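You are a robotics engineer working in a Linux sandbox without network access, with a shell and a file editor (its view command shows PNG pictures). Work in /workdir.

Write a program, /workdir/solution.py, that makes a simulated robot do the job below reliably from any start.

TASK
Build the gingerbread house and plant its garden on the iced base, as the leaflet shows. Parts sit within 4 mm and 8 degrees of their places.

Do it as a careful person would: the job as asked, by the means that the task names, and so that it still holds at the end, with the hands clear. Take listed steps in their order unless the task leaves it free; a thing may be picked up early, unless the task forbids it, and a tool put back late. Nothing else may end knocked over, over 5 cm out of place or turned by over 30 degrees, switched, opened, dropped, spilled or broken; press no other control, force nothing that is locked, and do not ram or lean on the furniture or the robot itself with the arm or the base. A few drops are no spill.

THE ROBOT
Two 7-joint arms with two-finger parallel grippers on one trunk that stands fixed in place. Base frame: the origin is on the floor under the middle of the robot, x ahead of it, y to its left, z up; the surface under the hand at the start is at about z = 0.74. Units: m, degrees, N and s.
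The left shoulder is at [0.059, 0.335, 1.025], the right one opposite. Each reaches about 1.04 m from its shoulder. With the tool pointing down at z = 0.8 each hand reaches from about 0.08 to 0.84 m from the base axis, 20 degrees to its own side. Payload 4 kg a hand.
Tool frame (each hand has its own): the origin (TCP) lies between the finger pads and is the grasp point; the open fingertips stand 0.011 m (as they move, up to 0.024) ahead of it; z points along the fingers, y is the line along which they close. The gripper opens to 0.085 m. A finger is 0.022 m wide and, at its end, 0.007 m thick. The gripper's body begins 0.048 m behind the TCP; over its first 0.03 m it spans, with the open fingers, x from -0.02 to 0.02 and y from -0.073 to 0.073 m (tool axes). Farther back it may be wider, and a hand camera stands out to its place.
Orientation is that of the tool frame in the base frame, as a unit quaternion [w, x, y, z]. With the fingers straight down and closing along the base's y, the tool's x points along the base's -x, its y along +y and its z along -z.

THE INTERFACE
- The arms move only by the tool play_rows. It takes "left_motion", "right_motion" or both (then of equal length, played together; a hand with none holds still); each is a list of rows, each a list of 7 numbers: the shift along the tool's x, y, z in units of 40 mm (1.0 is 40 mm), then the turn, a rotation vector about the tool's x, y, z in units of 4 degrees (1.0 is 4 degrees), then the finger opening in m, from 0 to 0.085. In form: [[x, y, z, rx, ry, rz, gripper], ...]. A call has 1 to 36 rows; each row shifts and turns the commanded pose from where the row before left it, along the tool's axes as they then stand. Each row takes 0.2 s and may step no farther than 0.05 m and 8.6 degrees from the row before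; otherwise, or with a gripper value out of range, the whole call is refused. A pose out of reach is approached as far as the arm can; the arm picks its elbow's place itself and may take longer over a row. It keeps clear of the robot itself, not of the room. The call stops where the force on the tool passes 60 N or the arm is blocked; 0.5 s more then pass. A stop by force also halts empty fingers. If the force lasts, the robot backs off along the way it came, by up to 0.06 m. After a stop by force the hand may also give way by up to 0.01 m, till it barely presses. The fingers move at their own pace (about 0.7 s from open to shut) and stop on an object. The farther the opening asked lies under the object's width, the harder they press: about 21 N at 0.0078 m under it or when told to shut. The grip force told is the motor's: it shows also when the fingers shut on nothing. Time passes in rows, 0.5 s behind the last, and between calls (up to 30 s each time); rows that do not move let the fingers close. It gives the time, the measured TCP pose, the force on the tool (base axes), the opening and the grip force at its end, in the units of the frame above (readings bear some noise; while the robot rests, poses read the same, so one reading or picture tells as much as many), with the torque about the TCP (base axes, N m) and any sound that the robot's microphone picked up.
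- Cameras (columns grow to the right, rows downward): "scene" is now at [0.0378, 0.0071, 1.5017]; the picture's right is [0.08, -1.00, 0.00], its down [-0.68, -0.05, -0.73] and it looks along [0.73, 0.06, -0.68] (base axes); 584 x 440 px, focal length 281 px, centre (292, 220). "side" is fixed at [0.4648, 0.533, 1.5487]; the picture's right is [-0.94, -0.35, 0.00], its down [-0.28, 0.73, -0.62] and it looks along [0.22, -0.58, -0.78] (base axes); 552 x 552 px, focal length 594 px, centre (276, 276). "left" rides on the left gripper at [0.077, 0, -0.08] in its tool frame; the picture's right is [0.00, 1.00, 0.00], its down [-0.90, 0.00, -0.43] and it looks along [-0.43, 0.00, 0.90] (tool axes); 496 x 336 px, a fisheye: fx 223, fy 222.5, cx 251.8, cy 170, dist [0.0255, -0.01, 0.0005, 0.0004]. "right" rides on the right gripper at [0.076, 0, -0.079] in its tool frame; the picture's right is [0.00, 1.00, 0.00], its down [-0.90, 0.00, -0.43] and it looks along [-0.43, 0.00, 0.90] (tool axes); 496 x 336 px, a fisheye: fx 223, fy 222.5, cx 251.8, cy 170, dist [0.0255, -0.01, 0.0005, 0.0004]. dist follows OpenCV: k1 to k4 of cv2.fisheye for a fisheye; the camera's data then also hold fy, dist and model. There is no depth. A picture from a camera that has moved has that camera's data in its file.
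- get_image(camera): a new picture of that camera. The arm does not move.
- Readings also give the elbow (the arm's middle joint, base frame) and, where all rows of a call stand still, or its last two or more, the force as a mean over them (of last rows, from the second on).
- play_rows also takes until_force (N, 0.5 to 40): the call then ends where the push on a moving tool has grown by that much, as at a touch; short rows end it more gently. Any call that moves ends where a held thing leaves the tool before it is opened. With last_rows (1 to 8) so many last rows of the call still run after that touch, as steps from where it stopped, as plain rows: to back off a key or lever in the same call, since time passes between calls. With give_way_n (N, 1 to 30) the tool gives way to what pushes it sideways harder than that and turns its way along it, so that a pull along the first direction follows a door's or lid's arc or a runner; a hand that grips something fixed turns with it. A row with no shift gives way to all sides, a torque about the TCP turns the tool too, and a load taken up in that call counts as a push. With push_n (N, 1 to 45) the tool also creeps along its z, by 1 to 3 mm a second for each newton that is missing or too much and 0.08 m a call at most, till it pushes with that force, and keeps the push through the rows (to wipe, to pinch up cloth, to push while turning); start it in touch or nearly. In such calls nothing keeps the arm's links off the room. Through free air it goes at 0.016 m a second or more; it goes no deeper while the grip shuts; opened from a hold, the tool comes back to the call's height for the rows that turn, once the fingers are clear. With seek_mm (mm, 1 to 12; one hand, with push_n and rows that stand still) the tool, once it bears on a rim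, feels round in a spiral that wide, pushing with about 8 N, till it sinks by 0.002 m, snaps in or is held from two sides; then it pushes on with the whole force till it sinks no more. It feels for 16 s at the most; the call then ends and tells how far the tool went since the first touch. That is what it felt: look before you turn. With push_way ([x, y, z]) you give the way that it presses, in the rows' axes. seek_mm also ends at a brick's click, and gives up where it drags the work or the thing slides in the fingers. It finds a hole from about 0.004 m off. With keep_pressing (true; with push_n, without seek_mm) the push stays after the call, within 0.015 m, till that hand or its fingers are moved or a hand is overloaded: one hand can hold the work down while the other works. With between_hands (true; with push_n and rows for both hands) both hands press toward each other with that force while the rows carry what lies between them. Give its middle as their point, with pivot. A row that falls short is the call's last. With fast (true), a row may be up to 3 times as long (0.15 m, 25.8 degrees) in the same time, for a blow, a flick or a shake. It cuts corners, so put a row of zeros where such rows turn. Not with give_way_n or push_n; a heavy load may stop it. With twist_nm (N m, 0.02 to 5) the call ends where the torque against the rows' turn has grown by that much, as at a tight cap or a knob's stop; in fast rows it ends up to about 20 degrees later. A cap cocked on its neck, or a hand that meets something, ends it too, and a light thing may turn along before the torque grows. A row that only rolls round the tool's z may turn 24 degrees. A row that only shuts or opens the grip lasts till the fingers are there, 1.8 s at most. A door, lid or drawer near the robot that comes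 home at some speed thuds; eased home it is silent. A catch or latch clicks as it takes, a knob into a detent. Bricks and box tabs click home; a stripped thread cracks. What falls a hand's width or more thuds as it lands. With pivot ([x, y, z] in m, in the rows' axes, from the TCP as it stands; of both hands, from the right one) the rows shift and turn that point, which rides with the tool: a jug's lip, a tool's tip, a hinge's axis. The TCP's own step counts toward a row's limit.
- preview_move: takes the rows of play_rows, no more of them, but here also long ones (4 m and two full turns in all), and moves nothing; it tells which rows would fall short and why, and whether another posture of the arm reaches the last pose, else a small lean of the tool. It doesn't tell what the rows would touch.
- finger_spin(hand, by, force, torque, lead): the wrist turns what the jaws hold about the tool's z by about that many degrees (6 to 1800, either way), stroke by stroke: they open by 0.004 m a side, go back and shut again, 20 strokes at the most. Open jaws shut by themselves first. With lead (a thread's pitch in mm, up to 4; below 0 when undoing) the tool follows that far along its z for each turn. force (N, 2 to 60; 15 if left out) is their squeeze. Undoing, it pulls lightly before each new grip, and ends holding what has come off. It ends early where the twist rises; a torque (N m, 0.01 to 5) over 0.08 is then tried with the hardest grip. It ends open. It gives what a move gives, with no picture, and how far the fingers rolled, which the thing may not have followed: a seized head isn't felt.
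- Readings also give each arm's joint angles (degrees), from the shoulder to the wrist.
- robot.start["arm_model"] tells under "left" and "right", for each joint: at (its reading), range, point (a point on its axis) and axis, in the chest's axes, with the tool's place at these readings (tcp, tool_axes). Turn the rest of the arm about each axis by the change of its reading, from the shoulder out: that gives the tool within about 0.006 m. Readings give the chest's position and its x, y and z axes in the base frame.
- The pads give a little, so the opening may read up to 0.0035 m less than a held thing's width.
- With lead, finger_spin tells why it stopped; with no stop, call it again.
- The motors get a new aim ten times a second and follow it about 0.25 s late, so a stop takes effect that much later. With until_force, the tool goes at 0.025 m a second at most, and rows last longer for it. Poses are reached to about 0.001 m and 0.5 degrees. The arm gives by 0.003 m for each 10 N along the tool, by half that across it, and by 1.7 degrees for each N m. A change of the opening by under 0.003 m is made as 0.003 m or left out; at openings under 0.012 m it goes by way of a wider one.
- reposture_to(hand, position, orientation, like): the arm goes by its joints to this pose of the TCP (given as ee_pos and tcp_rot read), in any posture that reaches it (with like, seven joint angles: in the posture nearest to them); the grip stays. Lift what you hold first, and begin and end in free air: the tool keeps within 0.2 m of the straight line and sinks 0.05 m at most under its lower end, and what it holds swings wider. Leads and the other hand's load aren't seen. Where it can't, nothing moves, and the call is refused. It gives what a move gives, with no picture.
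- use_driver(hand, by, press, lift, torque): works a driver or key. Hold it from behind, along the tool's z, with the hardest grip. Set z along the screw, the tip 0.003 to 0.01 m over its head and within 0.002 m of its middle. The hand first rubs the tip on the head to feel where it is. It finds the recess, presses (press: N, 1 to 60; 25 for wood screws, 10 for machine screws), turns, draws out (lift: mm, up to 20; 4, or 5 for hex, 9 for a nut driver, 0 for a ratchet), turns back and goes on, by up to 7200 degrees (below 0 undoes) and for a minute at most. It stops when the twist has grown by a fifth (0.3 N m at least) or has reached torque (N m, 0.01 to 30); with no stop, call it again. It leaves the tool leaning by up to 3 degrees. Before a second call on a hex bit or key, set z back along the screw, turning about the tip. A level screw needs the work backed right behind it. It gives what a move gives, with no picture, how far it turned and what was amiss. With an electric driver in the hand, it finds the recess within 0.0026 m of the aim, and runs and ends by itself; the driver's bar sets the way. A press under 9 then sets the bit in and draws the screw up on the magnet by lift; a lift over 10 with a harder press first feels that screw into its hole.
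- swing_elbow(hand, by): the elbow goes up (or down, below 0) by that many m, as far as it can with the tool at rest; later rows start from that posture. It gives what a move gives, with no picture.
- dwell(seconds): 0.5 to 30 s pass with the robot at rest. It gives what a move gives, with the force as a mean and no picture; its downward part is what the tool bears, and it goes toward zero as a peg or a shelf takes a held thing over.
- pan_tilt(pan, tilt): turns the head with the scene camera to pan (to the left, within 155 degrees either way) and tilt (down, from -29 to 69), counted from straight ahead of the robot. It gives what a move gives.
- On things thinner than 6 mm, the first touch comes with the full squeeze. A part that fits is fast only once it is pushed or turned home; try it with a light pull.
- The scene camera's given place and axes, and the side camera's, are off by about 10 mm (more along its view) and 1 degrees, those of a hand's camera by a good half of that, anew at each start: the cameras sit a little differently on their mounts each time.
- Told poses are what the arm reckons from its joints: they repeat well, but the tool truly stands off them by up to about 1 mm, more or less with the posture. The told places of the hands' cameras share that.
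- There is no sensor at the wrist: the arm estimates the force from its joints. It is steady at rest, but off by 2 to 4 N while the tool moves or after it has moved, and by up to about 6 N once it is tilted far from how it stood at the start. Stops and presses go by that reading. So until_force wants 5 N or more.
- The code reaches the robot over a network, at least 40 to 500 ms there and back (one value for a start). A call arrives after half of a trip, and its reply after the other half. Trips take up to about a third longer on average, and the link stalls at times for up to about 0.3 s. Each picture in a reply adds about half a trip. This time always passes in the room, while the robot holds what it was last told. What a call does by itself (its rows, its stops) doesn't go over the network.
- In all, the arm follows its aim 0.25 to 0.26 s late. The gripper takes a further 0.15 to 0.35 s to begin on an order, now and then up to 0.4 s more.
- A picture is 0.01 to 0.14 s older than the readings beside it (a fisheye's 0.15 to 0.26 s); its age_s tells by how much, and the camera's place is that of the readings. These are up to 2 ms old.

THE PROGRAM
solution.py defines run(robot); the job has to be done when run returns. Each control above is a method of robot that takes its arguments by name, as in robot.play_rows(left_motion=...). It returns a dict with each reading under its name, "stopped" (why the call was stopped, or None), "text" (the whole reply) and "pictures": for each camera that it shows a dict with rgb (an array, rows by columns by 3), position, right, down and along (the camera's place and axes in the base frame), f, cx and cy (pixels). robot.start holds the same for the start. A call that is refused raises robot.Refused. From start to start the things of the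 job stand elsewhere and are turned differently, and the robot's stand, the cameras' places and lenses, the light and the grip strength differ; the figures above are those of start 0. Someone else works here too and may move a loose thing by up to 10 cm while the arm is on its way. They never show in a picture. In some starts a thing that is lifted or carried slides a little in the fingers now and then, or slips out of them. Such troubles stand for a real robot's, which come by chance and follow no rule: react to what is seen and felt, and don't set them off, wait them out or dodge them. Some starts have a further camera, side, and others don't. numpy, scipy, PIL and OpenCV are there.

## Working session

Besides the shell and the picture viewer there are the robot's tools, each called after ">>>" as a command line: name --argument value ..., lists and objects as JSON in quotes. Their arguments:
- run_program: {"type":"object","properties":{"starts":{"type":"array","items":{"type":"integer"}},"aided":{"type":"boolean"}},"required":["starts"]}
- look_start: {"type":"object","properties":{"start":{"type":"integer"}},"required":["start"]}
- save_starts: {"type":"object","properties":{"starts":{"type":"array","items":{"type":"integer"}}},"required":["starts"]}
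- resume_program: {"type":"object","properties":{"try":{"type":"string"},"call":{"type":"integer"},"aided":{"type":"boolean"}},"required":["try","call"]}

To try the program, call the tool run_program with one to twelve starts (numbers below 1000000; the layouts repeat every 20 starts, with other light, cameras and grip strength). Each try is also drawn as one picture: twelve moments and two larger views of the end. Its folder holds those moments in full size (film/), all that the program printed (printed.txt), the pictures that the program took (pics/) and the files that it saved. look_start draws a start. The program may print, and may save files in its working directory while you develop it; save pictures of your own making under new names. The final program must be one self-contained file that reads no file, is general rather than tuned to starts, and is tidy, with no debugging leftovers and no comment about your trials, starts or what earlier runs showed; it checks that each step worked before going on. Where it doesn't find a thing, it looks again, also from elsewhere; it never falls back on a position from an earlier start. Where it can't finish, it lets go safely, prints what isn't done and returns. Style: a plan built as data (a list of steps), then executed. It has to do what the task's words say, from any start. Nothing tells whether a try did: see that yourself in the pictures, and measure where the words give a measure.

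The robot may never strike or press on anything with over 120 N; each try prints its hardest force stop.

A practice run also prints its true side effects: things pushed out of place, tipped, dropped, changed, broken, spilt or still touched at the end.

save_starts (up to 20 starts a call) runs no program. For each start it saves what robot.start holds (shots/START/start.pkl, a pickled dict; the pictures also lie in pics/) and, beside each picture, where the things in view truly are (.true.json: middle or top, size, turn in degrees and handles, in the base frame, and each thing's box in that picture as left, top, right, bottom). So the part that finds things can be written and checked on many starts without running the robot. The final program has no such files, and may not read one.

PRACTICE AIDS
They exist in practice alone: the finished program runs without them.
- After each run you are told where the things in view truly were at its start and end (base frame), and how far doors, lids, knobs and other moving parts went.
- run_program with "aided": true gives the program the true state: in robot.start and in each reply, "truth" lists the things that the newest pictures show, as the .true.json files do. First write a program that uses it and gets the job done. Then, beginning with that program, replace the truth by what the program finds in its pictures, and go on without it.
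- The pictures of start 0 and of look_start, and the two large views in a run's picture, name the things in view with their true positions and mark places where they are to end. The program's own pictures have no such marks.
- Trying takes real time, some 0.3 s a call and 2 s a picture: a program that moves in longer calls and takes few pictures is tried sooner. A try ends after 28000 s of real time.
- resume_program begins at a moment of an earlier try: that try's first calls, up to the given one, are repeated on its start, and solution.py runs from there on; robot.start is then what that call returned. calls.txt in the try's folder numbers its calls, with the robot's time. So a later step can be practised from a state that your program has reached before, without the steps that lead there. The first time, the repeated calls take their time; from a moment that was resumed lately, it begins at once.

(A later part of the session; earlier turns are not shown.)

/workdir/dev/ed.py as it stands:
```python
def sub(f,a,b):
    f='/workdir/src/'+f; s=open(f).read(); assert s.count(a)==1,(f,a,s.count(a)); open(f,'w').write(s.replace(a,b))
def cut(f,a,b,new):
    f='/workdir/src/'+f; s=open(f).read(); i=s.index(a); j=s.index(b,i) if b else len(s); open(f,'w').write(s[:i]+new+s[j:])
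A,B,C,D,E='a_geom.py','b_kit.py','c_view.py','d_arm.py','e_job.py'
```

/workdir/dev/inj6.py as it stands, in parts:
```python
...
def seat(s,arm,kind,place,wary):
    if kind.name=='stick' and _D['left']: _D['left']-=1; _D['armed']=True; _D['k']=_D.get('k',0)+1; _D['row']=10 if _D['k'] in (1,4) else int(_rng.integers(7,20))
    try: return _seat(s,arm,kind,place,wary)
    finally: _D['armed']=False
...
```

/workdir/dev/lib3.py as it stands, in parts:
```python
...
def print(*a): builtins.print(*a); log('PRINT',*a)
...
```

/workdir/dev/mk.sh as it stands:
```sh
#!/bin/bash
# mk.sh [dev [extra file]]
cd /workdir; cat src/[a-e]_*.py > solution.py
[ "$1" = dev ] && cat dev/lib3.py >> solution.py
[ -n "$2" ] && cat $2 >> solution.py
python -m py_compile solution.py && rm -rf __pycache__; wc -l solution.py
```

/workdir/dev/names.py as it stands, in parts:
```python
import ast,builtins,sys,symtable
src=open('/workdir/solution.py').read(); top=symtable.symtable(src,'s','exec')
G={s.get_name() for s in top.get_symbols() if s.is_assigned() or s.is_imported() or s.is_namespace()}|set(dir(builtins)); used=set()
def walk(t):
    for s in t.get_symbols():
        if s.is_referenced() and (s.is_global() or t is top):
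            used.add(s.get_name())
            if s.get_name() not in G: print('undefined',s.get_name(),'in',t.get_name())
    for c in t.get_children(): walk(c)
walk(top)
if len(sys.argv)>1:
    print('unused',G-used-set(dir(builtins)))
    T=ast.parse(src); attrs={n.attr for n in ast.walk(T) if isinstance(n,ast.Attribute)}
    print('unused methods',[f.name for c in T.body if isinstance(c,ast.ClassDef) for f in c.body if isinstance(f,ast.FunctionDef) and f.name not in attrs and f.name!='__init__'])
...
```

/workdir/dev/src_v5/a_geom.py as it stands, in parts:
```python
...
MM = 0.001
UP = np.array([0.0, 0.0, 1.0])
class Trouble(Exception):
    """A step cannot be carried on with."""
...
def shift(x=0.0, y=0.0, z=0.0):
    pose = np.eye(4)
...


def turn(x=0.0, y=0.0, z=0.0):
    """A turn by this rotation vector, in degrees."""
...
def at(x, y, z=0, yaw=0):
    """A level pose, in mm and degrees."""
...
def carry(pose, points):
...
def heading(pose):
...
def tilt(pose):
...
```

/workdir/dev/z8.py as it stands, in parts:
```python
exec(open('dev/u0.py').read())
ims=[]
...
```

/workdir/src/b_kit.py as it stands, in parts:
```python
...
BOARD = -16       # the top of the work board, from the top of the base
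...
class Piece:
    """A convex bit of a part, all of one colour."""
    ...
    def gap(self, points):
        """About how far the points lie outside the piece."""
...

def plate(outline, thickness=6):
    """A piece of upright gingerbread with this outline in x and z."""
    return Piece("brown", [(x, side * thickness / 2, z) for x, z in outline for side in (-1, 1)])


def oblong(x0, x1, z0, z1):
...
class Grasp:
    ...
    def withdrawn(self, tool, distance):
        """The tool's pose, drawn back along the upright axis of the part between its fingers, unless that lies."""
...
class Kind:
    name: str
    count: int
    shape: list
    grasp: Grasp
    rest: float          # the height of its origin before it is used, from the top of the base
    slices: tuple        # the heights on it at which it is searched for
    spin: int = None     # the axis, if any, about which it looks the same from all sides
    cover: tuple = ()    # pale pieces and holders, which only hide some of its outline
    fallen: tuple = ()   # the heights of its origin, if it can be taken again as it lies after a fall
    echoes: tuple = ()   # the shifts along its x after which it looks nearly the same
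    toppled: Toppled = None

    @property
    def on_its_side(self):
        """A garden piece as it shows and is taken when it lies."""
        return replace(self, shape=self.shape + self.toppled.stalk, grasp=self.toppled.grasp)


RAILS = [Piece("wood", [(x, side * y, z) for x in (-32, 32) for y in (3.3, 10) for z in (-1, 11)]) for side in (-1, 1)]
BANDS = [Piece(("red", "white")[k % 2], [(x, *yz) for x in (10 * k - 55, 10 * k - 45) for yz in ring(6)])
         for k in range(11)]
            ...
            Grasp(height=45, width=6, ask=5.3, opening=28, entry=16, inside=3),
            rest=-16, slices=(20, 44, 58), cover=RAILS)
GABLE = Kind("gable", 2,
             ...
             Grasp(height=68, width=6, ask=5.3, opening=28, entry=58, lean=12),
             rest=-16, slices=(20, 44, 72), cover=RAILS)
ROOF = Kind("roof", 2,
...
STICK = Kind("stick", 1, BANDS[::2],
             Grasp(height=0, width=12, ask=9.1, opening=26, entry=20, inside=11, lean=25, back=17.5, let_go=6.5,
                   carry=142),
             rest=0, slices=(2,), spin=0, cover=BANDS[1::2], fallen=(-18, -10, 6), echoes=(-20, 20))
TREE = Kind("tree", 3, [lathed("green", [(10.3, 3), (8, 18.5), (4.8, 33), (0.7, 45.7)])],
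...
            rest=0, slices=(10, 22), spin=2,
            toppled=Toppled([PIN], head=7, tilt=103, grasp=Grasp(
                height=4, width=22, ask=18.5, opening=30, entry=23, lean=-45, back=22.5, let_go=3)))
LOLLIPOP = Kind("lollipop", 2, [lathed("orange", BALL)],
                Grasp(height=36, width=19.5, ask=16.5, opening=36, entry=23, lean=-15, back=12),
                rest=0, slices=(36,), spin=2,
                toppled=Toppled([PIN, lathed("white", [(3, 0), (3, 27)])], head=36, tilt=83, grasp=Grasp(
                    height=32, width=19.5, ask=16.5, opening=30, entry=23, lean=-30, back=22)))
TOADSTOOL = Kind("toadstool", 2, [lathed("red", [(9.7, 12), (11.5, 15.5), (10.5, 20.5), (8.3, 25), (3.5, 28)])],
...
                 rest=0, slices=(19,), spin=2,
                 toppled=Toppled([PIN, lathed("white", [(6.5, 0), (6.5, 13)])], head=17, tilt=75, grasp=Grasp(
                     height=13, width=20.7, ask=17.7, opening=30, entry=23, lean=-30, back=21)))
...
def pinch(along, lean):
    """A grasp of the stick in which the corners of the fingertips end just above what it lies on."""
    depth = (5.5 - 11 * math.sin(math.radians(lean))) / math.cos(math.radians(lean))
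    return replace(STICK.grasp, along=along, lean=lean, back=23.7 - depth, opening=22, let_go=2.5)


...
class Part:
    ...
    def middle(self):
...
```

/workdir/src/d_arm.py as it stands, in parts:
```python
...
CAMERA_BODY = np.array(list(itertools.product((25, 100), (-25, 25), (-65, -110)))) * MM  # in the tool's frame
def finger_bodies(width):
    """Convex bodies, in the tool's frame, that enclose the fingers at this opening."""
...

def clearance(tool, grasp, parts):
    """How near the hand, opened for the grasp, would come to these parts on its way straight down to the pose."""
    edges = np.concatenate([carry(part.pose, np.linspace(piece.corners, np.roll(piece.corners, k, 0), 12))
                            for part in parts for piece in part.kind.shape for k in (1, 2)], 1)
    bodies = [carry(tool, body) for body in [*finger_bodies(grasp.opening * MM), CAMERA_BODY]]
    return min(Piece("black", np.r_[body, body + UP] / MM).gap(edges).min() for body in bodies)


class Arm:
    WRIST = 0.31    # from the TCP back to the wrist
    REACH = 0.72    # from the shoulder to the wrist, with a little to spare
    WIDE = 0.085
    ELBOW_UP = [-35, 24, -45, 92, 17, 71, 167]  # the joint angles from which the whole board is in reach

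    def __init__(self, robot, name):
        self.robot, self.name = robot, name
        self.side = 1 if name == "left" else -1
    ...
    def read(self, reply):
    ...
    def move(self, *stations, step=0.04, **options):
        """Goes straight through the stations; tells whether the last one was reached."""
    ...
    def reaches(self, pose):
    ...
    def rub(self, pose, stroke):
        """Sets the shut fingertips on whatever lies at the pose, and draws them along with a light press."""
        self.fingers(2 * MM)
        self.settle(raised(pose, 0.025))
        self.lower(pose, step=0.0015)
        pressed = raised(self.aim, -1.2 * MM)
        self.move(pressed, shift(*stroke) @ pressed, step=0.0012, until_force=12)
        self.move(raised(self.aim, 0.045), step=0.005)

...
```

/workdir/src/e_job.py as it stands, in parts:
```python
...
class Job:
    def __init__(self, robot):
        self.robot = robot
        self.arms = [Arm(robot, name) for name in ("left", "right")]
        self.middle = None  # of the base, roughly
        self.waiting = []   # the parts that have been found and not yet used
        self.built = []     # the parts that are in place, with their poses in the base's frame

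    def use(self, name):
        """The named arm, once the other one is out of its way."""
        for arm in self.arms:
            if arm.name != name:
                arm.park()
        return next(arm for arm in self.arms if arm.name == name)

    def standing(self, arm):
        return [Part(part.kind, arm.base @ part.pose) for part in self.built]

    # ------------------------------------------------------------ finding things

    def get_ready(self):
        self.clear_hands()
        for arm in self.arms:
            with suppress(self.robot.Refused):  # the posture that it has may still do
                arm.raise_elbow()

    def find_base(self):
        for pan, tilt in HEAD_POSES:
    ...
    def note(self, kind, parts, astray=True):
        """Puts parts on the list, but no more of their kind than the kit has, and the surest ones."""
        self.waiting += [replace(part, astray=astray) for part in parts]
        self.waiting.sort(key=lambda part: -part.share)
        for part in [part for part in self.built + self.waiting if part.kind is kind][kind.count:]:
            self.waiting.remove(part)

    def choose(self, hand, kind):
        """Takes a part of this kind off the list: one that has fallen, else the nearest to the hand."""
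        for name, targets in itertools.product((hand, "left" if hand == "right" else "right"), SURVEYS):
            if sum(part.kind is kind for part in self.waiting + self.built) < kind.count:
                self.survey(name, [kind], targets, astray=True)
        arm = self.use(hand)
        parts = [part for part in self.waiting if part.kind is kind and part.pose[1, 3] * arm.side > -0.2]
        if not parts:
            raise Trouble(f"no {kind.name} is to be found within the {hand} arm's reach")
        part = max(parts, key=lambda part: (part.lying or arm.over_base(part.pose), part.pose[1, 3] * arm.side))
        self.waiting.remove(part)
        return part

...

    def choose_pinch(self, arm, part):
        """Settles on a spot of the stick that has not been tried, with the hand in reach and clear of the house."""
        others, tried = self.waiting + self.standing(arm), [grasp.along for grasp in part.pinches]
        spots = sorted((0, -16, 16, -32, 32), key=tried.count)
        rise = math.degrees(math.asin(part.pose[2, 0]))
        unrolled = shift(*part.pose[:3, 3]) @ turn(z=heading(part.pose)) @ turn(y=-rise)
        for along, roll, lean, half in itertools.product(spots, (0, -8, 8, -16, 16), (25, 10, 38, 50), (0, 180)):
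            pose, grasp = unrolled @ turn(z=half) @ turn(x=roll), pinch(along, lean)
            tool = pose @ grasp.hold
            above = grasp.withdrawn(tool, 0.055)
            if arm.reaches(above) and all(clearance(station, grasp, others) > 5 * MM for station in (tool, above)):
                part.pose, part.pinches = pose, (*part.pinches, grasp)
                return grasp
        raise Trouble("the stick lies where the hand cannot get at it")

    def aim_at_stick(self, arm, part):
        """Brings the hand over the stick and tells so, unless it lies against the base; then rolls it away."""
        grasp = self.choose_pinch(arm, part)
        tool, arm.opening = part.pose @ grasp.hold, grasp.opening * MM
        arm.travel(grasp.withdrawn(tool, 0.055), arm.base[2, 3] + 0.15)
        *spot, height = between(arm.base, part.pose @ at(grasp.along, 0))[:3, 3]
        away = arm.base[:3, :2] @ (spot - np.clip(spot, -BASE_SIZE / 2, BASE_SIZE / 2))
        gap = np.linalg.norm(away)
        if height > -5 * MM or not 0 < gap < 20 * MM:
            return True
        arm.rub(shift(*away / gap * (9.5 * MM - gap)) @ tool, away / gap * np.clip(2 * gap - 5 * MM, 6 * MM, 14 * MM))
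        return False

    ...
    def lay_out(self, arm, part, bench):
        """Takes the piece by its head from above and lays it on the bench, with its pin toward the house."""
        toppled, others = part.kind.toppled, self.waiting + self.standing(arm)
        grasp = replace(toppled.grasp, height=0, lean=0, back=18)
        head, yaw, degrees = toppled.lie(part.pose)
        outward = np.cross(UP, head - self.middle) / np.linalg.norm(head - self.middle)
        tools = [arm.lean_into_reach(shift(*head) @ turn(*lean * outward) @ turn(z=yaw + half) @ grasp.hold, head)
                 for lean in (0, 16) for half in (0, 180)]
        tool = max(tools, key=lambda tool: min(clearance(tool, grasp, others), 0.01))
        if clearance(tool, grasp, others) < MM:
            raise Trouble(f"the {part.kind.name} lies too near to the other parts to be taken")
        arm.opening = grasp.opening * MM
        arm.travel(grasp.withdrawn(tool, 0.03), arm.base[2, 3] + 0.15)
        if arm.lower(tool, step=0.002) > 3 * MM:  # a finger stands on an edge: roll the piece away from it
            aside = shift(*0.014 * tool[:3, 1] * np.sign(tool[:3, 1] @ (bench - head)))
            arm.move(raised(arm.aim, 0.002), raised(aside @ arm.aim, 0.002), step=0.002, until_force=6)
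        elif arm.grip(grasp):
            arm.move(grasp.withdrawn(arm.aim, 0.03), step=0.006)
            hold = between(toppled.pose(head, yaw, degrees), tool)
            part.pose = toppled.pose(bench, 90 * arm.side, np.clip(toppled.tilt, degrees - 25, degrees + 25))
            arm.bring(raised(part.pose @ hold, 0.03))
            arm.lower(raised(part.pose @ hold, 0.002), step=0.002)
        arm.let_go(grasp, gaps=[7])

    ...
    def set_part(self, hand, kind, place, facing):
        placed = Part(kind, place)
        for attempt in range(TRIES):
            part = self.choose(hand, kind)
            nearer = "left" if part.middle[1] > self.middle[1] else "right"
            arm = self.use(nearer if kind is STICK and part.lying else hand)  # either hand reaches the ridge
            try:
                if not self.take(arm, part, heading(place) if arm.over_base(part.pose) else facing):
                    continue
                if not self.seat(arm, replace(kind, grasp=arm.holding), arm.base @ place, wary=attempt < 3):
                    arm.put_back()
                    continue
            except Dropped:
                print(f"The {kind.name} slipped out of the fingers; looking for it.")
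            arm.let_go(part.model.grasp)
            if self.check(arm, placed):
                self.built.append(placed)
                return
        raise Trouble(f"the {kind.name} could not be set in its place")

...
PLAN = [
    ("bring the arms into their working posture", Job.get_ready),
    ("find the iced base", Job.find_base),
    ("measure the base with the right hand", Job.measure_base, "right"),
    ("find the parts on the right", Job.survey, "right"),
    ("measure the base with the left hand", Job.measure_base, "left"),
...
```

View /workdir/v/z8.png

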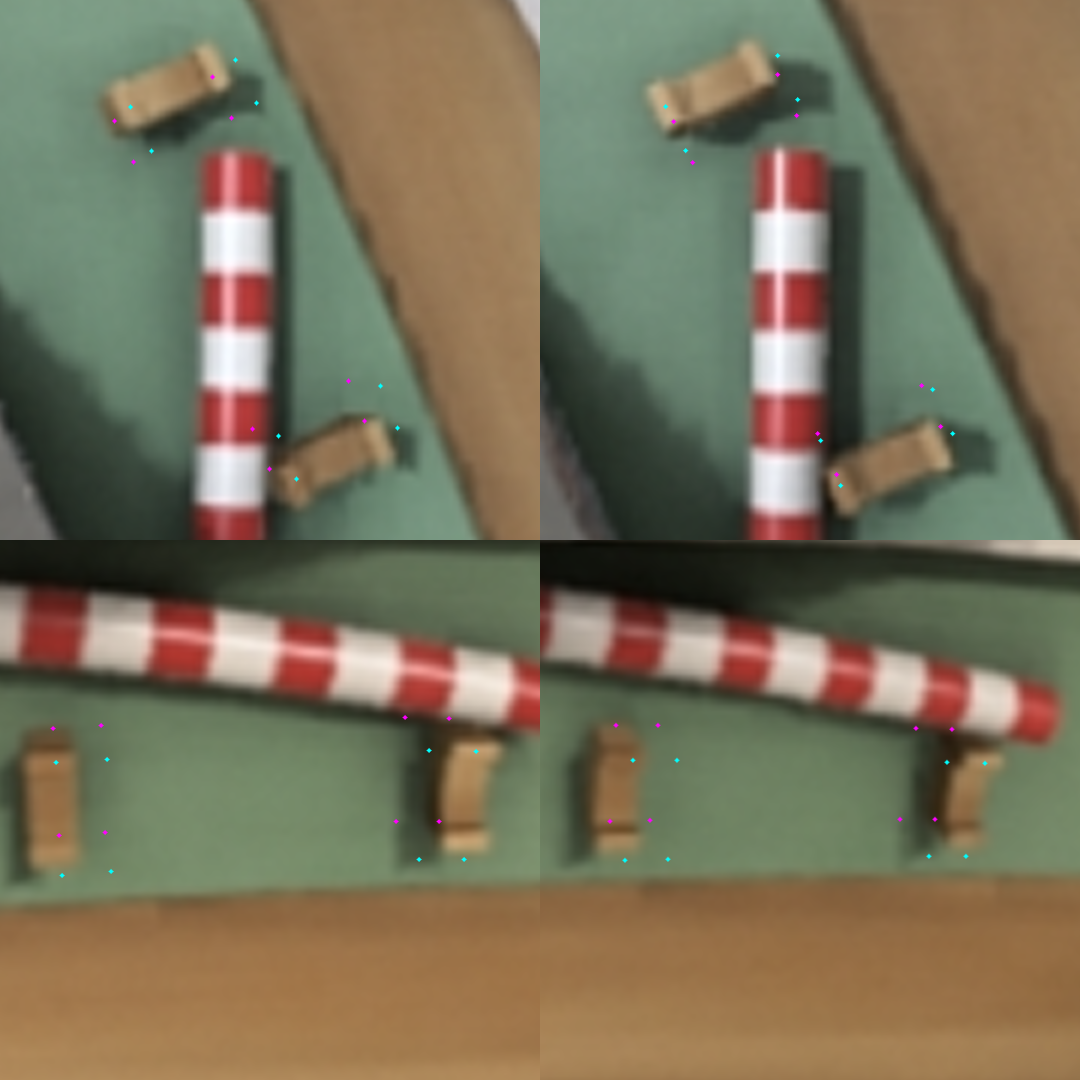

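```bash
cd /workdir && python3 - <<'E'
exec(open('dev/ed.py').read())
sub(B,'''def plate(outline''','''def wireframe(pose, pieces):
    """Points along the edges of the pieces of something with this pose."""
    ends = [pair for piece in pieces for k in (1, 2) for pair in zip(piece.corners, np.roll(piece.corners, k, 0))]
    return carry(pose, np.concatenate([np.linspace(a, b, 1 + int(np.linalg.norm(b - a) / (4 * MM))) for a, b in ends]))


def plate(outline''')
sub(B,'''    cover: tuple = ()    # pale pieces and holders, which only hide some of its outline
''','''    cover: tuple = ()    # pale pieces, which only hide some of its outline
    holder: tuple = ()   # what it rests in before it is used
''')
sub(B,'''BANDS = [Piece''','''POSTS = [plate(oblong(31 * side, 39 * side, BOARD, 0), 21) for side in (-1, 1)]
SLAB = [plate(oblong(-95, 95, BOARD, 0), 240)]
BANDS = [Piece''')
sub(B,"slices=(20, 44, 58), cover=RAILS)","slices=(20, 44, 58), cover=RAILS, holder=RAILS)")
sub(B,"slices=(20, 44, 72), cover=RAILS)","slices=(20, 44, 72), cover=RAILS, holder=RAILS)")
sub(B,"cover=BANDS[1::2], fallen","cover=BANDS[1::2], holder=POSTS, fallen")
sub(B,"opening=22, let_go=2.5","opening=20, let_go=2.5")
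cut(D,"def clearance(tool","class Arm:",'''def clearance(tool, grasp, points):
    """How near the hand, opened for the grasp, would come to these points on its way straight down to the pose."""
    bodies = [carry(tool, body) for body in [*finger_bodies(grasp.opening * MM), CAMERA_BODY]]
    return min(Piece("black", np.r_[body, body + UP] / MM).gap(points).min() for body in bodies)


''')
sub(D,'''        self.move(pressed, shift(*stroke) @ pressed, step=0.0012, until_force=12)
''','''        for share in np.linspace(0, 1, 5):  # in short calls, since a call ends where a finger loses its touch
            self.move(shift(*share * stroke) @ pressed, step=0.0012, until_force=12)
''')
sub(E,'''        self.built = []     # the parts that are in place, with their poses in the base's frame
''','''        self.built = []     # the parts that are in place, with their poses in the base's frame
        self.holders = []   # the wireframes of the holders that parts have been taken from
''')
sub(E,'''    # ------------------------------------------------------------ finding things
''','''    def obstacles(self, arm):
        return np.concatenate([wireframe(part.pose, part.kind.shape) for part in self.waiting + self.standing(arm)])

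    # ------------------------------------------------------------ finding things
''')
sub(E,'''        self.waiting.remove(part)
        return part
''','''        self.waiting.remove(part)
        if kind.holder and not part.astray:
            self.holders.append(wireframe(part.pose, kind.holder))
        if kind is STICK and part.lying:  # either hand reaches the ridge
            arm = self.use(self.best_pinch(self.arms, part)[0].name)
        return arm, part
''')
sub(E,'''        """Takes a part of this kind off the list: one that has fallen, else the nearest to the hand."""''','''        """Takes a part off the list, one that has fallen or else the nearest to the hand, and gives the arm for it."""''')
sub(E,'''            part = self.choose(hand, kind)
            nearer = "left" if part.middle[1] > self.middle[1] else "right"
            arm = self.use(nearer if kind is STICK and part.lying else hand)  # either hand reaches the ridge
''','''            arm, part = self.choose(hand, kind)
''')
cut(E,"    def choose_pinch(self","        tool, arm.opening = part.pose @ grasp.hold",'''    def best_pinch(self, arms, part):
        """The arm, the stick's pose and the grasp that keep clear of the house and leave the fingers most room.

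        A spot on the stick counts for less each time that it has been tried.
        """
        rise = math.degrees(math.asin(part.pose[2, 0]))
        unrolled = shift(*part.pose[:3, 3]) @ turn(z=heading(part.pose)) @ turn(y=-rise)
        tried, ways = [grasp.along for grasp in part.pinches], []
        for arm in arms:
            parts, ledges = self.obstacles(arm), np.concatenate([wireframe(arm.base, SLAB), *self.holders])
            for along, lean, roll, half in PINCHES:
                pose, grasp = unrolled @ turn(z=half) @ turn(x=roll), pinch(along, lean)
                tool = pose @ grasp.hold
                above = grasp.withdrawn(tool, 0.055)
                if arm.reaches(above) and all(clearance(station, grasp, parts) > 4 * MM for station in (tool, above)):
                    room = min(clearance(tool, grasp, ledges) / MM, 1)
                    cost = 3 * tried.count(along) + (abs(along) + abs(lean - 25) + 8 * abs(roll)) / 100
                    ways.append((room - cost, arm, pose, grasp))
        if not ways:
            raise Trouble("the stick lies where the hands cannot get at it")
        return max(ways, key=lambda way: way[0])[1:]

    def aim_at_stick(self, arm, part):
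        """Brings the hand over the stick and tells so, unless it lies against the base; then rolls it away."""
        _, part.pose, grasp = self.best_pinch([arm], part)
        part.pinches += (grasp,)
''')
sub(E,'''BENCH = ''','''# Ways to take the fallen stick: the spot on it (mm), the hand's lean along and across it, and which way round.
PINCHES = list(itertools.product((0, -16, 16, -32, 32), (25, 10, 38, 50), (0, -8, 8, -16, 16), (0, 180)))
BENCH = ''')
E
cat > dev/z7.py <<'E'
exec(open('dev/u0.py').read())
class R: start={f'{h}_{k}':v for h in('left','right') for k,v in dict(tcp_rot=[0,0,1,0],ee_pos=[.4,0,1],grip_width=.08,grip_force=0).items()}|dict(stopped=None)
job=Job(R); job.built=[Part(p[3],p[4]) for p in PLAN[6:12]]; job.holders=[wireframe(at(799,-10,764,90),POSTS)]
job.waiting=[Part(k,at(568,y,764)) for k,y in((TREE,155),(LOLLIPOP,203),(TREE,251),(TOADSTOOL,299),(TOADSTOOL,-190),(TREE,-250),(LOLLIPOP,-310))]
for a in job.arms: a.base=shift(.653,-.01,.764)
L=np.concatenate([wireframe(a.base,SLAB),*job.holders]); print(len(job.obstacles(a)),len(L))
for x,y,z,h in [(775,-16,754,81),(772,-15,754,79),(779,-13,754,90),(782,-41,754,64),(782,-53,763,158),(786,35,762,36),(715,-109,770,96),(775,-23,754,82),(665,-10,859,0),(799,-10,764,90),(750,-10,765,30),(755,-10,754,90),(762,-10,754,90),(768,-10,754,90),(653,-100,770,0),(653,90,770,20),(830,-10,746,90)]:
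    p=Part(STICK,at(x,y,z,h),astray=True); t=time.time(); out=[]
    for k in range(2):
        try: arm,pose,g=job.best_pinch(job.arms,p); p.pinches+=(g,); out.append((arm.name[0],g.along,g.lean,round(tilt(pose)),round(heading(pose)),round(clearance(pose@g.hold,g,L)*1000,1).item()))
        except Trouble: out.append(None); break
    print((x,y,z,h),*out,'%.1fs'%((time.time()-t)/2))
for al,le,ro in((16,50,8),(16,50,-8),(32,50,0)):
    g=replace(pinch(al,le),opening=22); print(1000*clearance(at(775,-16,754,-99)@turn(x=ro)@g.hold,g,L))
E
python3 dev/z7.py
```

```text
5869 896
(775, -16, 754, 81) ('r', 32, 50, 0, -99, -1.5) ('r', 16, 50, 8, -99, -2.3) 0.6s
(772, -15, 754, 79) ('r', 16, 50, 8, -101, -0.6) ('r', 32, 38, 8, -101, -2.3) 0.6s
(779, -13, 754, 90) ('r', 32, 50, 16, -90, -2.4) ('l', 16, 50, 8, 90, -4.0) 0.6s
(782, -41, 754, 64) ('r', 16, 25, 8, -116, 1.4) ('r', 32, 25, 8, -116, -1.5) 0.6s
(782, -53, 763, 158) ('r', 16, 10, 8, 158, 1.9) ('l', 0, 25, 8, 158, 0.7) 1.1s
(786, 35, 762, 36) ('r', -32, 25, 0, -144, 3.1) ('r', -32, 25, 0, -144, 3.1) 0.9s
(715, -109, 770, 96) ('r', 0, 25, 0, -84, 8.2) ('r', -16, 25, 0, -84, 13.3) 1.4s
(775, -23, 754, 82) ('r', 32, 38, 0, -98, 0.4) ('r', 16, 50, 0, -98, -1.7) 0.6s
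(665, -10, 859, 0) ('l', 0, 25, 0, 180, 63.9) ('l', -16, 25, 0, 180, 67.1) 1.8s
(799, -10, 764, 90) ('l', 0, 38, 8, 90, 11.5) ('r', 16, 25, 8, -90, 2.0) 0.7s
(750, -10, 765, 30) ('r', -32, 25, 16, -150, 9.1) ('r', -32, 25, 16, -150, 9.1) 0.9s
(755, -10, 754, 90) ('l', 32, 50, 0, 90, 2.5) ('l', 32, 50, 0, 90, 2.5) 0.7s
(762, -10, 754, 90) ('l', 32, 50, 0, 90, -4.0) ('l', 32, 50, 0, 90, -4.0) 0.7s
(768, -10, 754, 90) ('r', 32, 38, 0, -90, 0.8) ('l', 16, 50, 0, 90, -1.7) 0.6s
(653, -100, 770, 0) ('r', 0, 10, 16, 180, 12.5) ('r', -16, 10, 16, 180, 12.5) 1.2s
(653, 90, 770, 20) ('l', -16, 25, 8, 20, 4.9) ('l', 0, 10, 8, 20, 0.8) 1.4s
(830, -10, 746, 90) ('l', -16, 25, 16, 90, 4.7) ('l', 0, 25, 16, 90, 0.6) 0.6s
-3.2163357999999143
-3.314868599999854
-1.7507991999999861
```

```bash
cd /workdir && python3 - <<'E'
exec(open('dev/ed.py').read())
sub(B,"opening=20, let_go=2.5","opening=17, let_go=2.5")
sub(B,"SLAB = [plate(oblong(-95, 95, BOARD, 0), 240)]","SLAB = [plate(oblong(inset - 95, 95 - inset, BOARD, 0), 240 - 2 * inset) for inset in (0, 6)]")
sub(E,"clearance(station, grasp, parts) > 4 * MM","clearance(station, grasp, parts) > MM")
sub(E,"toppled, others = part.kind.toppled, self.waiting + self.standing(arm)","toppled, others = part.kind.toppled, self.obstacles(arm)")
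sub(E,"not 0 < gap < 20 * MM","not 0 < gap < 18 * MM")
E
python3 dev/z7.py | head -15; sed -i "s/10 if _D\['k'\] in (1,4)/8 if _D['k']==2 else 10 if _D['k']==1/" dev/inj6.py;  dev/mk.sh dev dev/inj6.py; python3 dev/names.py
```

```text
5869 1590
(775, -16, 754, 81) ('r', 32, 38, 0, -99, 0.9) ('l', 16, 38, 8, 81, 1.3) 0.7s
(772, -15, 754, 79) ('r', 16, 50, 8, -101, -0.6) ('r', 32, 38, 8, -101, -0.9) 0.6s
(779, -13, 754, 90) ('r', 32, 38, 8, -90, -2.8) ('l', 16, 50, 8, 90, -3.2) 0.6s
(782, -41, 754, 64) ('r', 16, 25, 8, -116, 1.3) ('l', 32, 10, 16, 64, 8.8) 0.7s
(782, -53, 763, 158) ('r', 16, 10, 8, 158, 1.9) ('l', 0, 25, 8, 158, 0.5) 1.3s
(786, 35, 762, 36) ('r', -32, 25, 0, -144, 3.1) ('l', 16, 10, 16, -144, -0.3) 1.1s
(715, -109, 770, 96) ('r', 0, 25, 0, -84, 3.4) ('r', -16, 25, 0, -84, 10.5) 1.5s
(775, -23, 754, 82) ('r', 32, 25, 0, -98, 0.5) ('r', 16, 38, 0, -98, -0.6) 0.7s
(665, -10, 859, 0) ('l', 0, 25, 0, 180, 63.7) ('l', -16, 25, 0, 180, 67.2) 2.7s
(799, -10, 764, 90) ('l', 0, 38, 8, 90, 11.5) ('r', 16, 25, 8, -90, 2.0) 0.8s
(750, -10, 765, 30) ('r', -32, 25, 16, -150, 9.0) ('r', -32, 25, 16, -150, 9.0) 0.9s
(755, -10, 754, 90) ('l', 32, 50, 0, 90, -3.5) ('l', 32, 50, 0, 90, -3.5) 0.7s
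(762, -10, 754, 90) ('l', 16, 50, 0, 90, -2.5) ('l', 32, 38, 0, 90, -2.5) 0.7s
(768, -10, 754, 90) ('r', 16, 38, 0, -90, 0.7) ('r', 32, 38, 0, -90, 0.8) 0.7s
1461 solution.py
```

```bash
cd /workdir && ls && ls dev | head -100 && wc -l src/* && cat dev/mk.sh && cat dev/sg.sh dev/lg.sh
```

```text
dev
pics
runs
shots
solution.py
src
start0
truth_all.txt
v
ba1.py
cal.pkl
cal2.pkl
cal3_left.npy
cal3_right.npy
cases.pkl
col.py
e1.py
e10.py
e11.py
e2.py
e3.py
e4.py
e5.py
e6.py
e7.py
e8.py
e9.py
ed.py
g1.py
g2.py
inj1.py
inj2.py
inj23.py
inj3.py
inj4.py
inj5.py
inj6.py
ld.py
lg.sh
lib0.py
lib1.py
lib2.py
lib3.py
mk.sh
names.py
pegs.sh
r1.py
res.pkl
res.py
sg.sh
sm.py
sol_v1.py
sol_v2.py
sol_v3.py
sol_v4.py
src_v4
src_v5
surv.py
t0.py
t1.py
t2.py
t3.py
t4.py
t5.py
t6.py
trav.py
u0.py
u1.py
u2.py
u3.py
u4.py
view.py
w1.py
w2.py
w3.py
w4.py
w5.py
w6.py
w7.py
w8.py
x1.py
x2.py
x3.py
x4.py
y1.py
y2.py
z1.py
z2.py
z3.py
z4.py
z5.py
z6.py
z7.py
z8.py
   89 src/a_geom.py
  217 src/b_kit.py
  361 src/c_view.py
  246 src/d_arm.py
  432 src/e_job.py
 1345 total
#!/bin/bash
# mk.sh [dev [extra file]]
cd /workdir; cat src/[a-e]_*.py > solution.py
[ "$1" = dev ] && cat dev/lib3.py >> solution.py
[ -n "$2" ] && cat $2 >> solution.py
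python -m py_compile solution.py && rm -rf __pycache__; wc -l solution.py
#!/bin/bash
sed -n '/== pepper/,$p' /workdir/runs/$1/log.txt | python3 -c "
import sys,re
last=None
for l in sys.stdin:
    l=re.sub(r' +',' ',l.strip())
    if l.startswith('TRUE'):
        T=eval(l[5:]); s=' '.join('%s%s'%(n.strip()[0],(*c,round(y))) for n,c,y,t in T if n=='stick' or abs(c[0]-652.5)>2.6 or abs(abs(c[1]+10)-35)>2)
        s=s.replace(', ',',')
        if s!=last: print('  ',s)
        last=s
    elif re.search('INJ|Stopp|aim_at|left the tool|grip.*False',l): print(re.sub(r'#[0-9]+ ','',l)[:110])
    elif l.startswith('lower') and abs(float(l.split('[')[1].split(']')[0].split()[2]))>3.4: print(l)
    elif 'reach_round' in l and float(re.search(r'([\d.]+)/',l)[1])<0.6: print(l)
"
#!/bin/bash
# compact log of the garden steps
sed -n "/== ${2:-first tree}/,/== ${3:-check the whole}/p" /workdir/runs/$1/log.txt | grep -v -E 'tilt0$|False sq 0.[0-9]$|    parts|fit measure_placed|  stop ' | sed -E 's/\[[0-9, ]+\] //; s/#[0-9]+ //; s/ +/ /g; s/\[ /[/g' | awk '/clearance/{c=c" "$2;next}{if(c){print " clear"c;c=""};print}' | cut -c1-140
```

```bash
cd /workdir && cat src/a_geom.py src/b_kit.py
```

```text
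"""Builds the gingerbread house and plants its garden on the iced base.

Each hand camera is calibrated on the holes in the base. The parts are found by their colours and outlines,
taken with a light grip, lowered into their seats by touch and looked at again before the next step.
"""
import itertools
import math
from contextlib import suppress
from dataclasses import dataclass, replace

import cv2
import numpy as np
from scipy.optimize import least_squares
from scipy.spatial import ConvexHull
from scipy.spatial.transform import Rotation

MM = 0.001
UP = np.array([0.0, 0.0, 1.0])


class Trouble(Exception):
    """A step cannot be carried on with."""


class Dropped(Trouble):
    """The part has left the fingers."""


# ---------------------------------------------------------------- poses (4 x 4 matrices)

def shift(x=0.0, y=0.0, z=0.0):
    pose = np.eye(4)
    pose[:3, 3] = x, y, z
    return pose


def turn(x=0.0, y=0.0, z=0.0):
    """A turn by this rotation vector, in degrees."""
    pose = np.eye(4)
    pose[:3, :3] = cv2.Rodrigues(np.radians([x, y, z], dtype=float))[0]
    return pose


def at(x, y, z=0, yaw=0):
    """A level pose, in mm and degrees."""
    return shift(x * MM, y * MM, z * MM) @ turn(z=yaw)


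def twist(v):
    """A pose from six numbers: a shift in mm and a rotation vector in degrees."""
    return shift(*(np.asarray(v[:3]) * MM)) @ turn(*v[3:6])


def untwist(pose):
    return np.r_[pose[:3, 3] / MM, Rotation.from_matrix(pose[:3, :3]).as_rotvec(degrees=True)]


def between(a, b):
    """Pose b as seen from pose a."""
    return np.linalg.inv(a) @ b


def carry(pose, points):
    return points @ pose[:3, :3].T + pose[:3, 3]


def raised(pose, height):
    return shift(z=height) @ pose


def swung(pose, pivot, rotation):
    """The pose turned about a point by a rotation vector (degrees, base axes)."""
    return shift(*pivot) @ turn(*rotation) @ shift(*-pivot) @ pose


def apart(a, b):
    """The level distance between two poses."""
    return np.linalg.norm((a - b)[:2, 3])


def heading(pose):
    return math.degrees(math.atan2(pose[1, 0], pose[0, 0]))


def tilt(pose):
    return math.degrees(math.acos(np.clip(pose[2, 2], -1, 1)))


DOWN = turn(y=180)  # fingers down, closing along y, hand camera on the -x side


# ---------------------------------------------------------------- the kit (mm unless scaled by MM)

TABLE = 0.74
BOARD = -16       # the top of the work board, from the top of the base
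HEAD_RADIUS = 10  # of a garden piece at its thickest
BASE_SIZE = np.array([190, 240]) * MM
HOUSE_SIZE = np.array([150, 170]) * MM  # with room for the fingers
EAVES = np.array([60, 72, 40]) * MM     # a corner of the space that the roofs overhang
# The base's frame lies in the middle of its top, with x along the ridge of the house.
TREE_HOLES = [(60, 96.5), (60, -97), (0, -97)]
LOLLIPOP_HOLES = [(-78, -30), (-78, 30)]
TOADSTOOL_HOLES = [(-20, 96.5), (-70, -90)]
HOLES = np.array([(x, y, 0) for x, y in TREE_HOLES + LOLLIPOP_HOLES + TOADSTOOL_HOLES]) * MM


class Piece:
    """A convex bit of a part, all of one colour."""

    def __init__(self, colour, corners):
        self.colour = colour
        self.corners = np.array(corners, float) * MM
        self.faces = np.unique(ConvexHull(self.corners).equations.round(7), axis=0)

    def gap(self, points):
        """About how far the points lie outside the piece."""
        return (points @ self.faces[:, :3].T + self.faces[:, 3]).max(-1)


def wireframe(pose, pieces):
    """Points along the edges of the pieces of something with this pose."""
    ends = [pair for piece in pieces for k in (1, 2) for pair in zip(piece.corners, np.roll(piece.corners, k, 0))]
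    return carry(pose, np.concatenate([np.linspace(a, b, 1 + int(np.linalg.norm(b - a) / (4 * MM))) for a, b in ends]))


def plate(outline, thickness=6):
    """A piece of upright gingerbread with this outline in x and z."""
    return Piece("brown", [(x, side * thickness / 2, z) for x, z in outline for side in (-1, 1)])


def oblong(x0, x1, z0, z1):
    return [(x0, z0), (x1, z0), (x1, z1), (x0, z1)]


def ring(radius, count=16):
    return [(radius * math.cos(a), radius * math.sin(a)) for a in np.arange(count) * 2 * math.pi / count]


def lathed(colour, profile):
    """A round piece from its (radius, height) profile."""
    return Piece(colour, [(x, y, z) for radius, z in profile for x, y in ring(radius)])


def mirrored(*outlines):
    return [plate([(side * x, z) for x, z in outline]) for outline in outlines for side in (-1, 1)]


@dataclass
class Grasp:
    height: float        # of the point that the fingers aim at, above the part's origin
    width: float         # of the part there
    ask: float           # the opening that holds it without crushing it
    opening: float       # with which the fingers come down
    entry: float         # how far above its seat it is still clear of everything
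    inside: float = 8    # a touch lower than this above its seat shows that it has gone in
    lean: float = 0      # of the hand, in the plane of the fingers' pads (degrees)
    back: float = 0      # how far the TCP stays behind that point
    along: float = 0     # how far that point lies along the part's x
    let_go: float = -1   # how far above its seat it is let go
    carry: float = 176   # the height of the TCP over the base at which it clears the house

    @property
    def thin(self):
        """Whether it is a plate, which bears only a light squeeze and so slides when it meets something."""
        return self.width < 10

    @property
    def hold(self):
        """The tool's pose in the part's frame."""
        return at(self.along, 0, self.height) @ DOWN @ turn(y=self.lean) @ shift(z=-self.back * MM)

    def slid(self, v):
        """A small movement of the part about the grasped point (mm and degrees)."""
        return at(self.along, 0, self.height) @ twist(v) @ at(-self.along, 0, -self.height)

    def withdrawn(self, tool, distance):
        """The tool's pose, drawn back along the upright axis of the part between its fingers, unless that lies."""
        axis = (tool @ np.linalg.inv(self.hold))[:3, 2]
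        return shift(*distance * (axis if axis[2] > 0.5 else UP)) @ tool


@dataclass
class Toppled:
    """What it takes to stand a garden piece up again."""
    stalk: list   # its white pieces, which show the way that it points
    head: float   # the height of its thickest place
    tilt: float   # of its axis, when it lies on a level top
    grasp: Grasp  # slanted so far that the hand is clear of the top both when it lies and when it stands

    def pose(self, head, yaw, degrees):
        """Its pose with the head at this point, tipped over toward the yaw."""
        return shift(*head) @ turn(z=yaw) @ turn(y=degrees) @ shift(z=-self.head * MM)

    def lie(self, pose):
        """The opposite of pose: where the head is, and the yaw and tilt."""
        return carry(pose, self.head * MM * UP), heading(pose @ turn(y=-90)), tilt(pose)


@dataclass(eq=False)
class Kind:
    name: str
    count: int
    shape: list
    grasp: Grasp
    rest: float          # the height of its origin before it is used, from the top of the base
    slices: tuple        # the heights on it at which it is searched for
    spin: int = None     # the axis, if any, about which it looks the same from all sides
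    cover: tuple = ()    # pale pieces, which only hide some of its outline
    holder: tuple = ()   # what it rests in before it is used
    fallen: tuple = ()   # the heights of its origin, if it can be taken again as it lies after a fall
    echoes: tuple = ()   # the shifts along its x after which it looks nearly the same
    toppled: Toppled = None

    @property
    def on_its_side(self):
        """A garden piece as it shows and is taken when it lies."""
        return replace(self, shape=self.shape + self.toppled.stalk, grasp=self.toppled.grasp)


RAILS = [Piece("wood", [(x, side * y, z) for x in (-32, 32) for y in (3.3, 10) for z in (-1, 11)]) for side in (-1, 1)]
POSTS = [plate(oblong(31 * side, 39 * side, BOARD, 0), 21) for side in (-1, 1)]
SLAB = [plate(oblong(inset - 95, 95 - inset, BOARD, 0), 240 - 2 * inset) for inset in (0, 6)]
BANDS = [Piece(("red", "white")[k % 2], [(x, *yz) for x in (10 * k - 55, 10 * k - 45) for yz in ring(6)])
         for k in range(11)]
BALL = [(10 * math.sin(a), 36 + 10 * math.cos(a)) for a in np.linspace(0.2, 2.94, 9)]
PIN = lathed("white", [(3, -12), (3, 0)])

WALL = Kind("wall", 2,
            [plate(oblong(-54.5, 54.5, 0, 25)), plate(oblong(-36.5, 36.5, 0, 50)),
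             *mirrored(oblong(43.5, 54.5, 0, 50))],
            Grasp(height=45, width=6, ask=5.3, opening=28, entry=16, inside=3),
            rest=-16, slices=(20, 44, 58), cover=RAILS, holder=RAILS)
GABLE = Kind("gable", 2,
             [plate([(-54.5, 26), (54.5, 26), (54.5, 49.5), (0, 87.5), (-54.5, 49.5)]),
              plate(oblong(-36.5, 36.5, 0, 50)),
              *mirrored(oblong(43.5, 54.5, 0, 49.5), [(50, 45), (60.2, 56), (66, 52.7), (54.5, 37.5)])],
             Grasp(height=68, width=6, ask=5.3, opening=28, entry=58, lean=12),
             rest=-16, slices=(20, 44, 72), cover=RAILS, holder=RAILS)
ROOF = Kind("roof", 2,
            [plate(oblong(-32.2, 32.2, 0, 5), 109.5), lathed("red", [(9, 5), (9, 15), (7.5, 20), (5, 24)])],
            Grasp(height=31, width=17.5, ask=14.5, opening=35, entry=20, inside=4, carry=138),
            rest=-16, slices=(4, 16), fallen=(-20, -8, 0))
STICK = Kind("stick", 1, BANDS[::2],
             Grasp(height=0, width=12, ask=9.1, opening=26, entry=20, inside=11, lean=25, back=17.5, let_go=6.5,
                   carry=142),
             rest=0, slices=(2,), spin=0, cover=BANDS[1::2], holder=POSTS, fallen=(-18, -10, 6), echoes=(-20, 20))
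TREE = Kind("tree", 3, [lathed("green", [(10.3, 3), (8, 18.5), (4.8, 33), (0.7, 45.7)])],
            Grasp(height=25.5, width=22, ask=19, opening=36, entry=23),
            rest=0, slices=(10, 22), spin=2,
            toppled=Toppled([PIN], head=7, tilt=103, grasp=Grasp(
                height=4, width=22, ask=18.5, opening=30, entry=23, lean=-45, back=22.5, let_go=3)))
LOLLIPOP = Kind("lollipop", 2, [lathed("orange", BALL)],
                Grasp(height=36, width=19.5, ask=16.5, opening=36, entry=23, lean=-15, back=12),
                rest=0, slices=(36,), spin=2,
                toppled=Toppled([PIN, lathed("white", [(3, 0), (3, 27)])], head=36, tilt=83, grasp=Grasp(
                    height=32, width=19.5, ask=16.5, opening=30, entry=23, lean=-30, back=22)))
TOADSTOOL = Kind("toadstool", 2, [lathed("red", [(9.7, 12), (11.5, 15.5), (10.5, 20.5), (8.3, 25), (3.5, 28)])],
                 Grasp(height=28, width=20.7, ask=17.7, opening=36, entry=23),
                 rest=0, slices=(19,), spin=2,
                 toppled=Toppled([PIN, lathed("white", [(6.5, 0), (6.5, 13)])], head=17, tilt=75, grasp=Grasp(
                     height=13, width=20.7, ask=17.7, opening=30, entry=23, lean=-30, back=21)))
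KINDS = [GABLE, WALL, ROOF, STICK, TREE, LOLLIPOP, TOADSTOOL]


def pinch(along, lean):
    """A grasp of the stick in which the corners of the fingertips end just above what it lies on."""
    depth = (5.5 - 11 * math.sin(math.radians(lean))) / math.cos(math.radians(lean))
    return replace(STICK.grasp, along=along, lean=lean, back=23.7 - depth, opening=17, let_go=2.5)


@dataclass(eq=False)
class Part:
    kind: Kind
    pose: np.ndarray
    share: float = 1.0    # how well the pictures bore it out
    astray: bool = False  # whether it had been lost, and so may lie askew or on another level
    pinches: tuple = ()   # the grasps that have been chosen for the fallen stick, the present one last

    @property
    def corners(self):
        return carry(self.pose, np.concatenate([piece.corners for piece in self.kind.shape]))

    @property
    def middle(self):
        return self.corners.mean(0)

    @property
    def toppled(self):
        return self.kind.toppled is not None and tilt(self.pose) > 12

    @property
    def lying(self):
        """Whether it has fallen so that it cannot be taken in the usual way."""
        return self.toppled or (self.astray and self.kind is STICK)

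    @property
    def model(self):
        """Its kind, as it shows and is taken where it now is."""
        if self.pinches:
            return replace(self.kind, grasp=self.pinches[-1])
        return self.kind.on_its_side if self.toppled else self.kind

    def overlaps(self, other):
        points = np.array([piece.corners.mean(0) for piece in other.kind.shape])
        points = carry(between(self.pose, other.pose), points)
        return any(piece.gap(points).min() < 3 * MM for piece in self.kind.shape)
```

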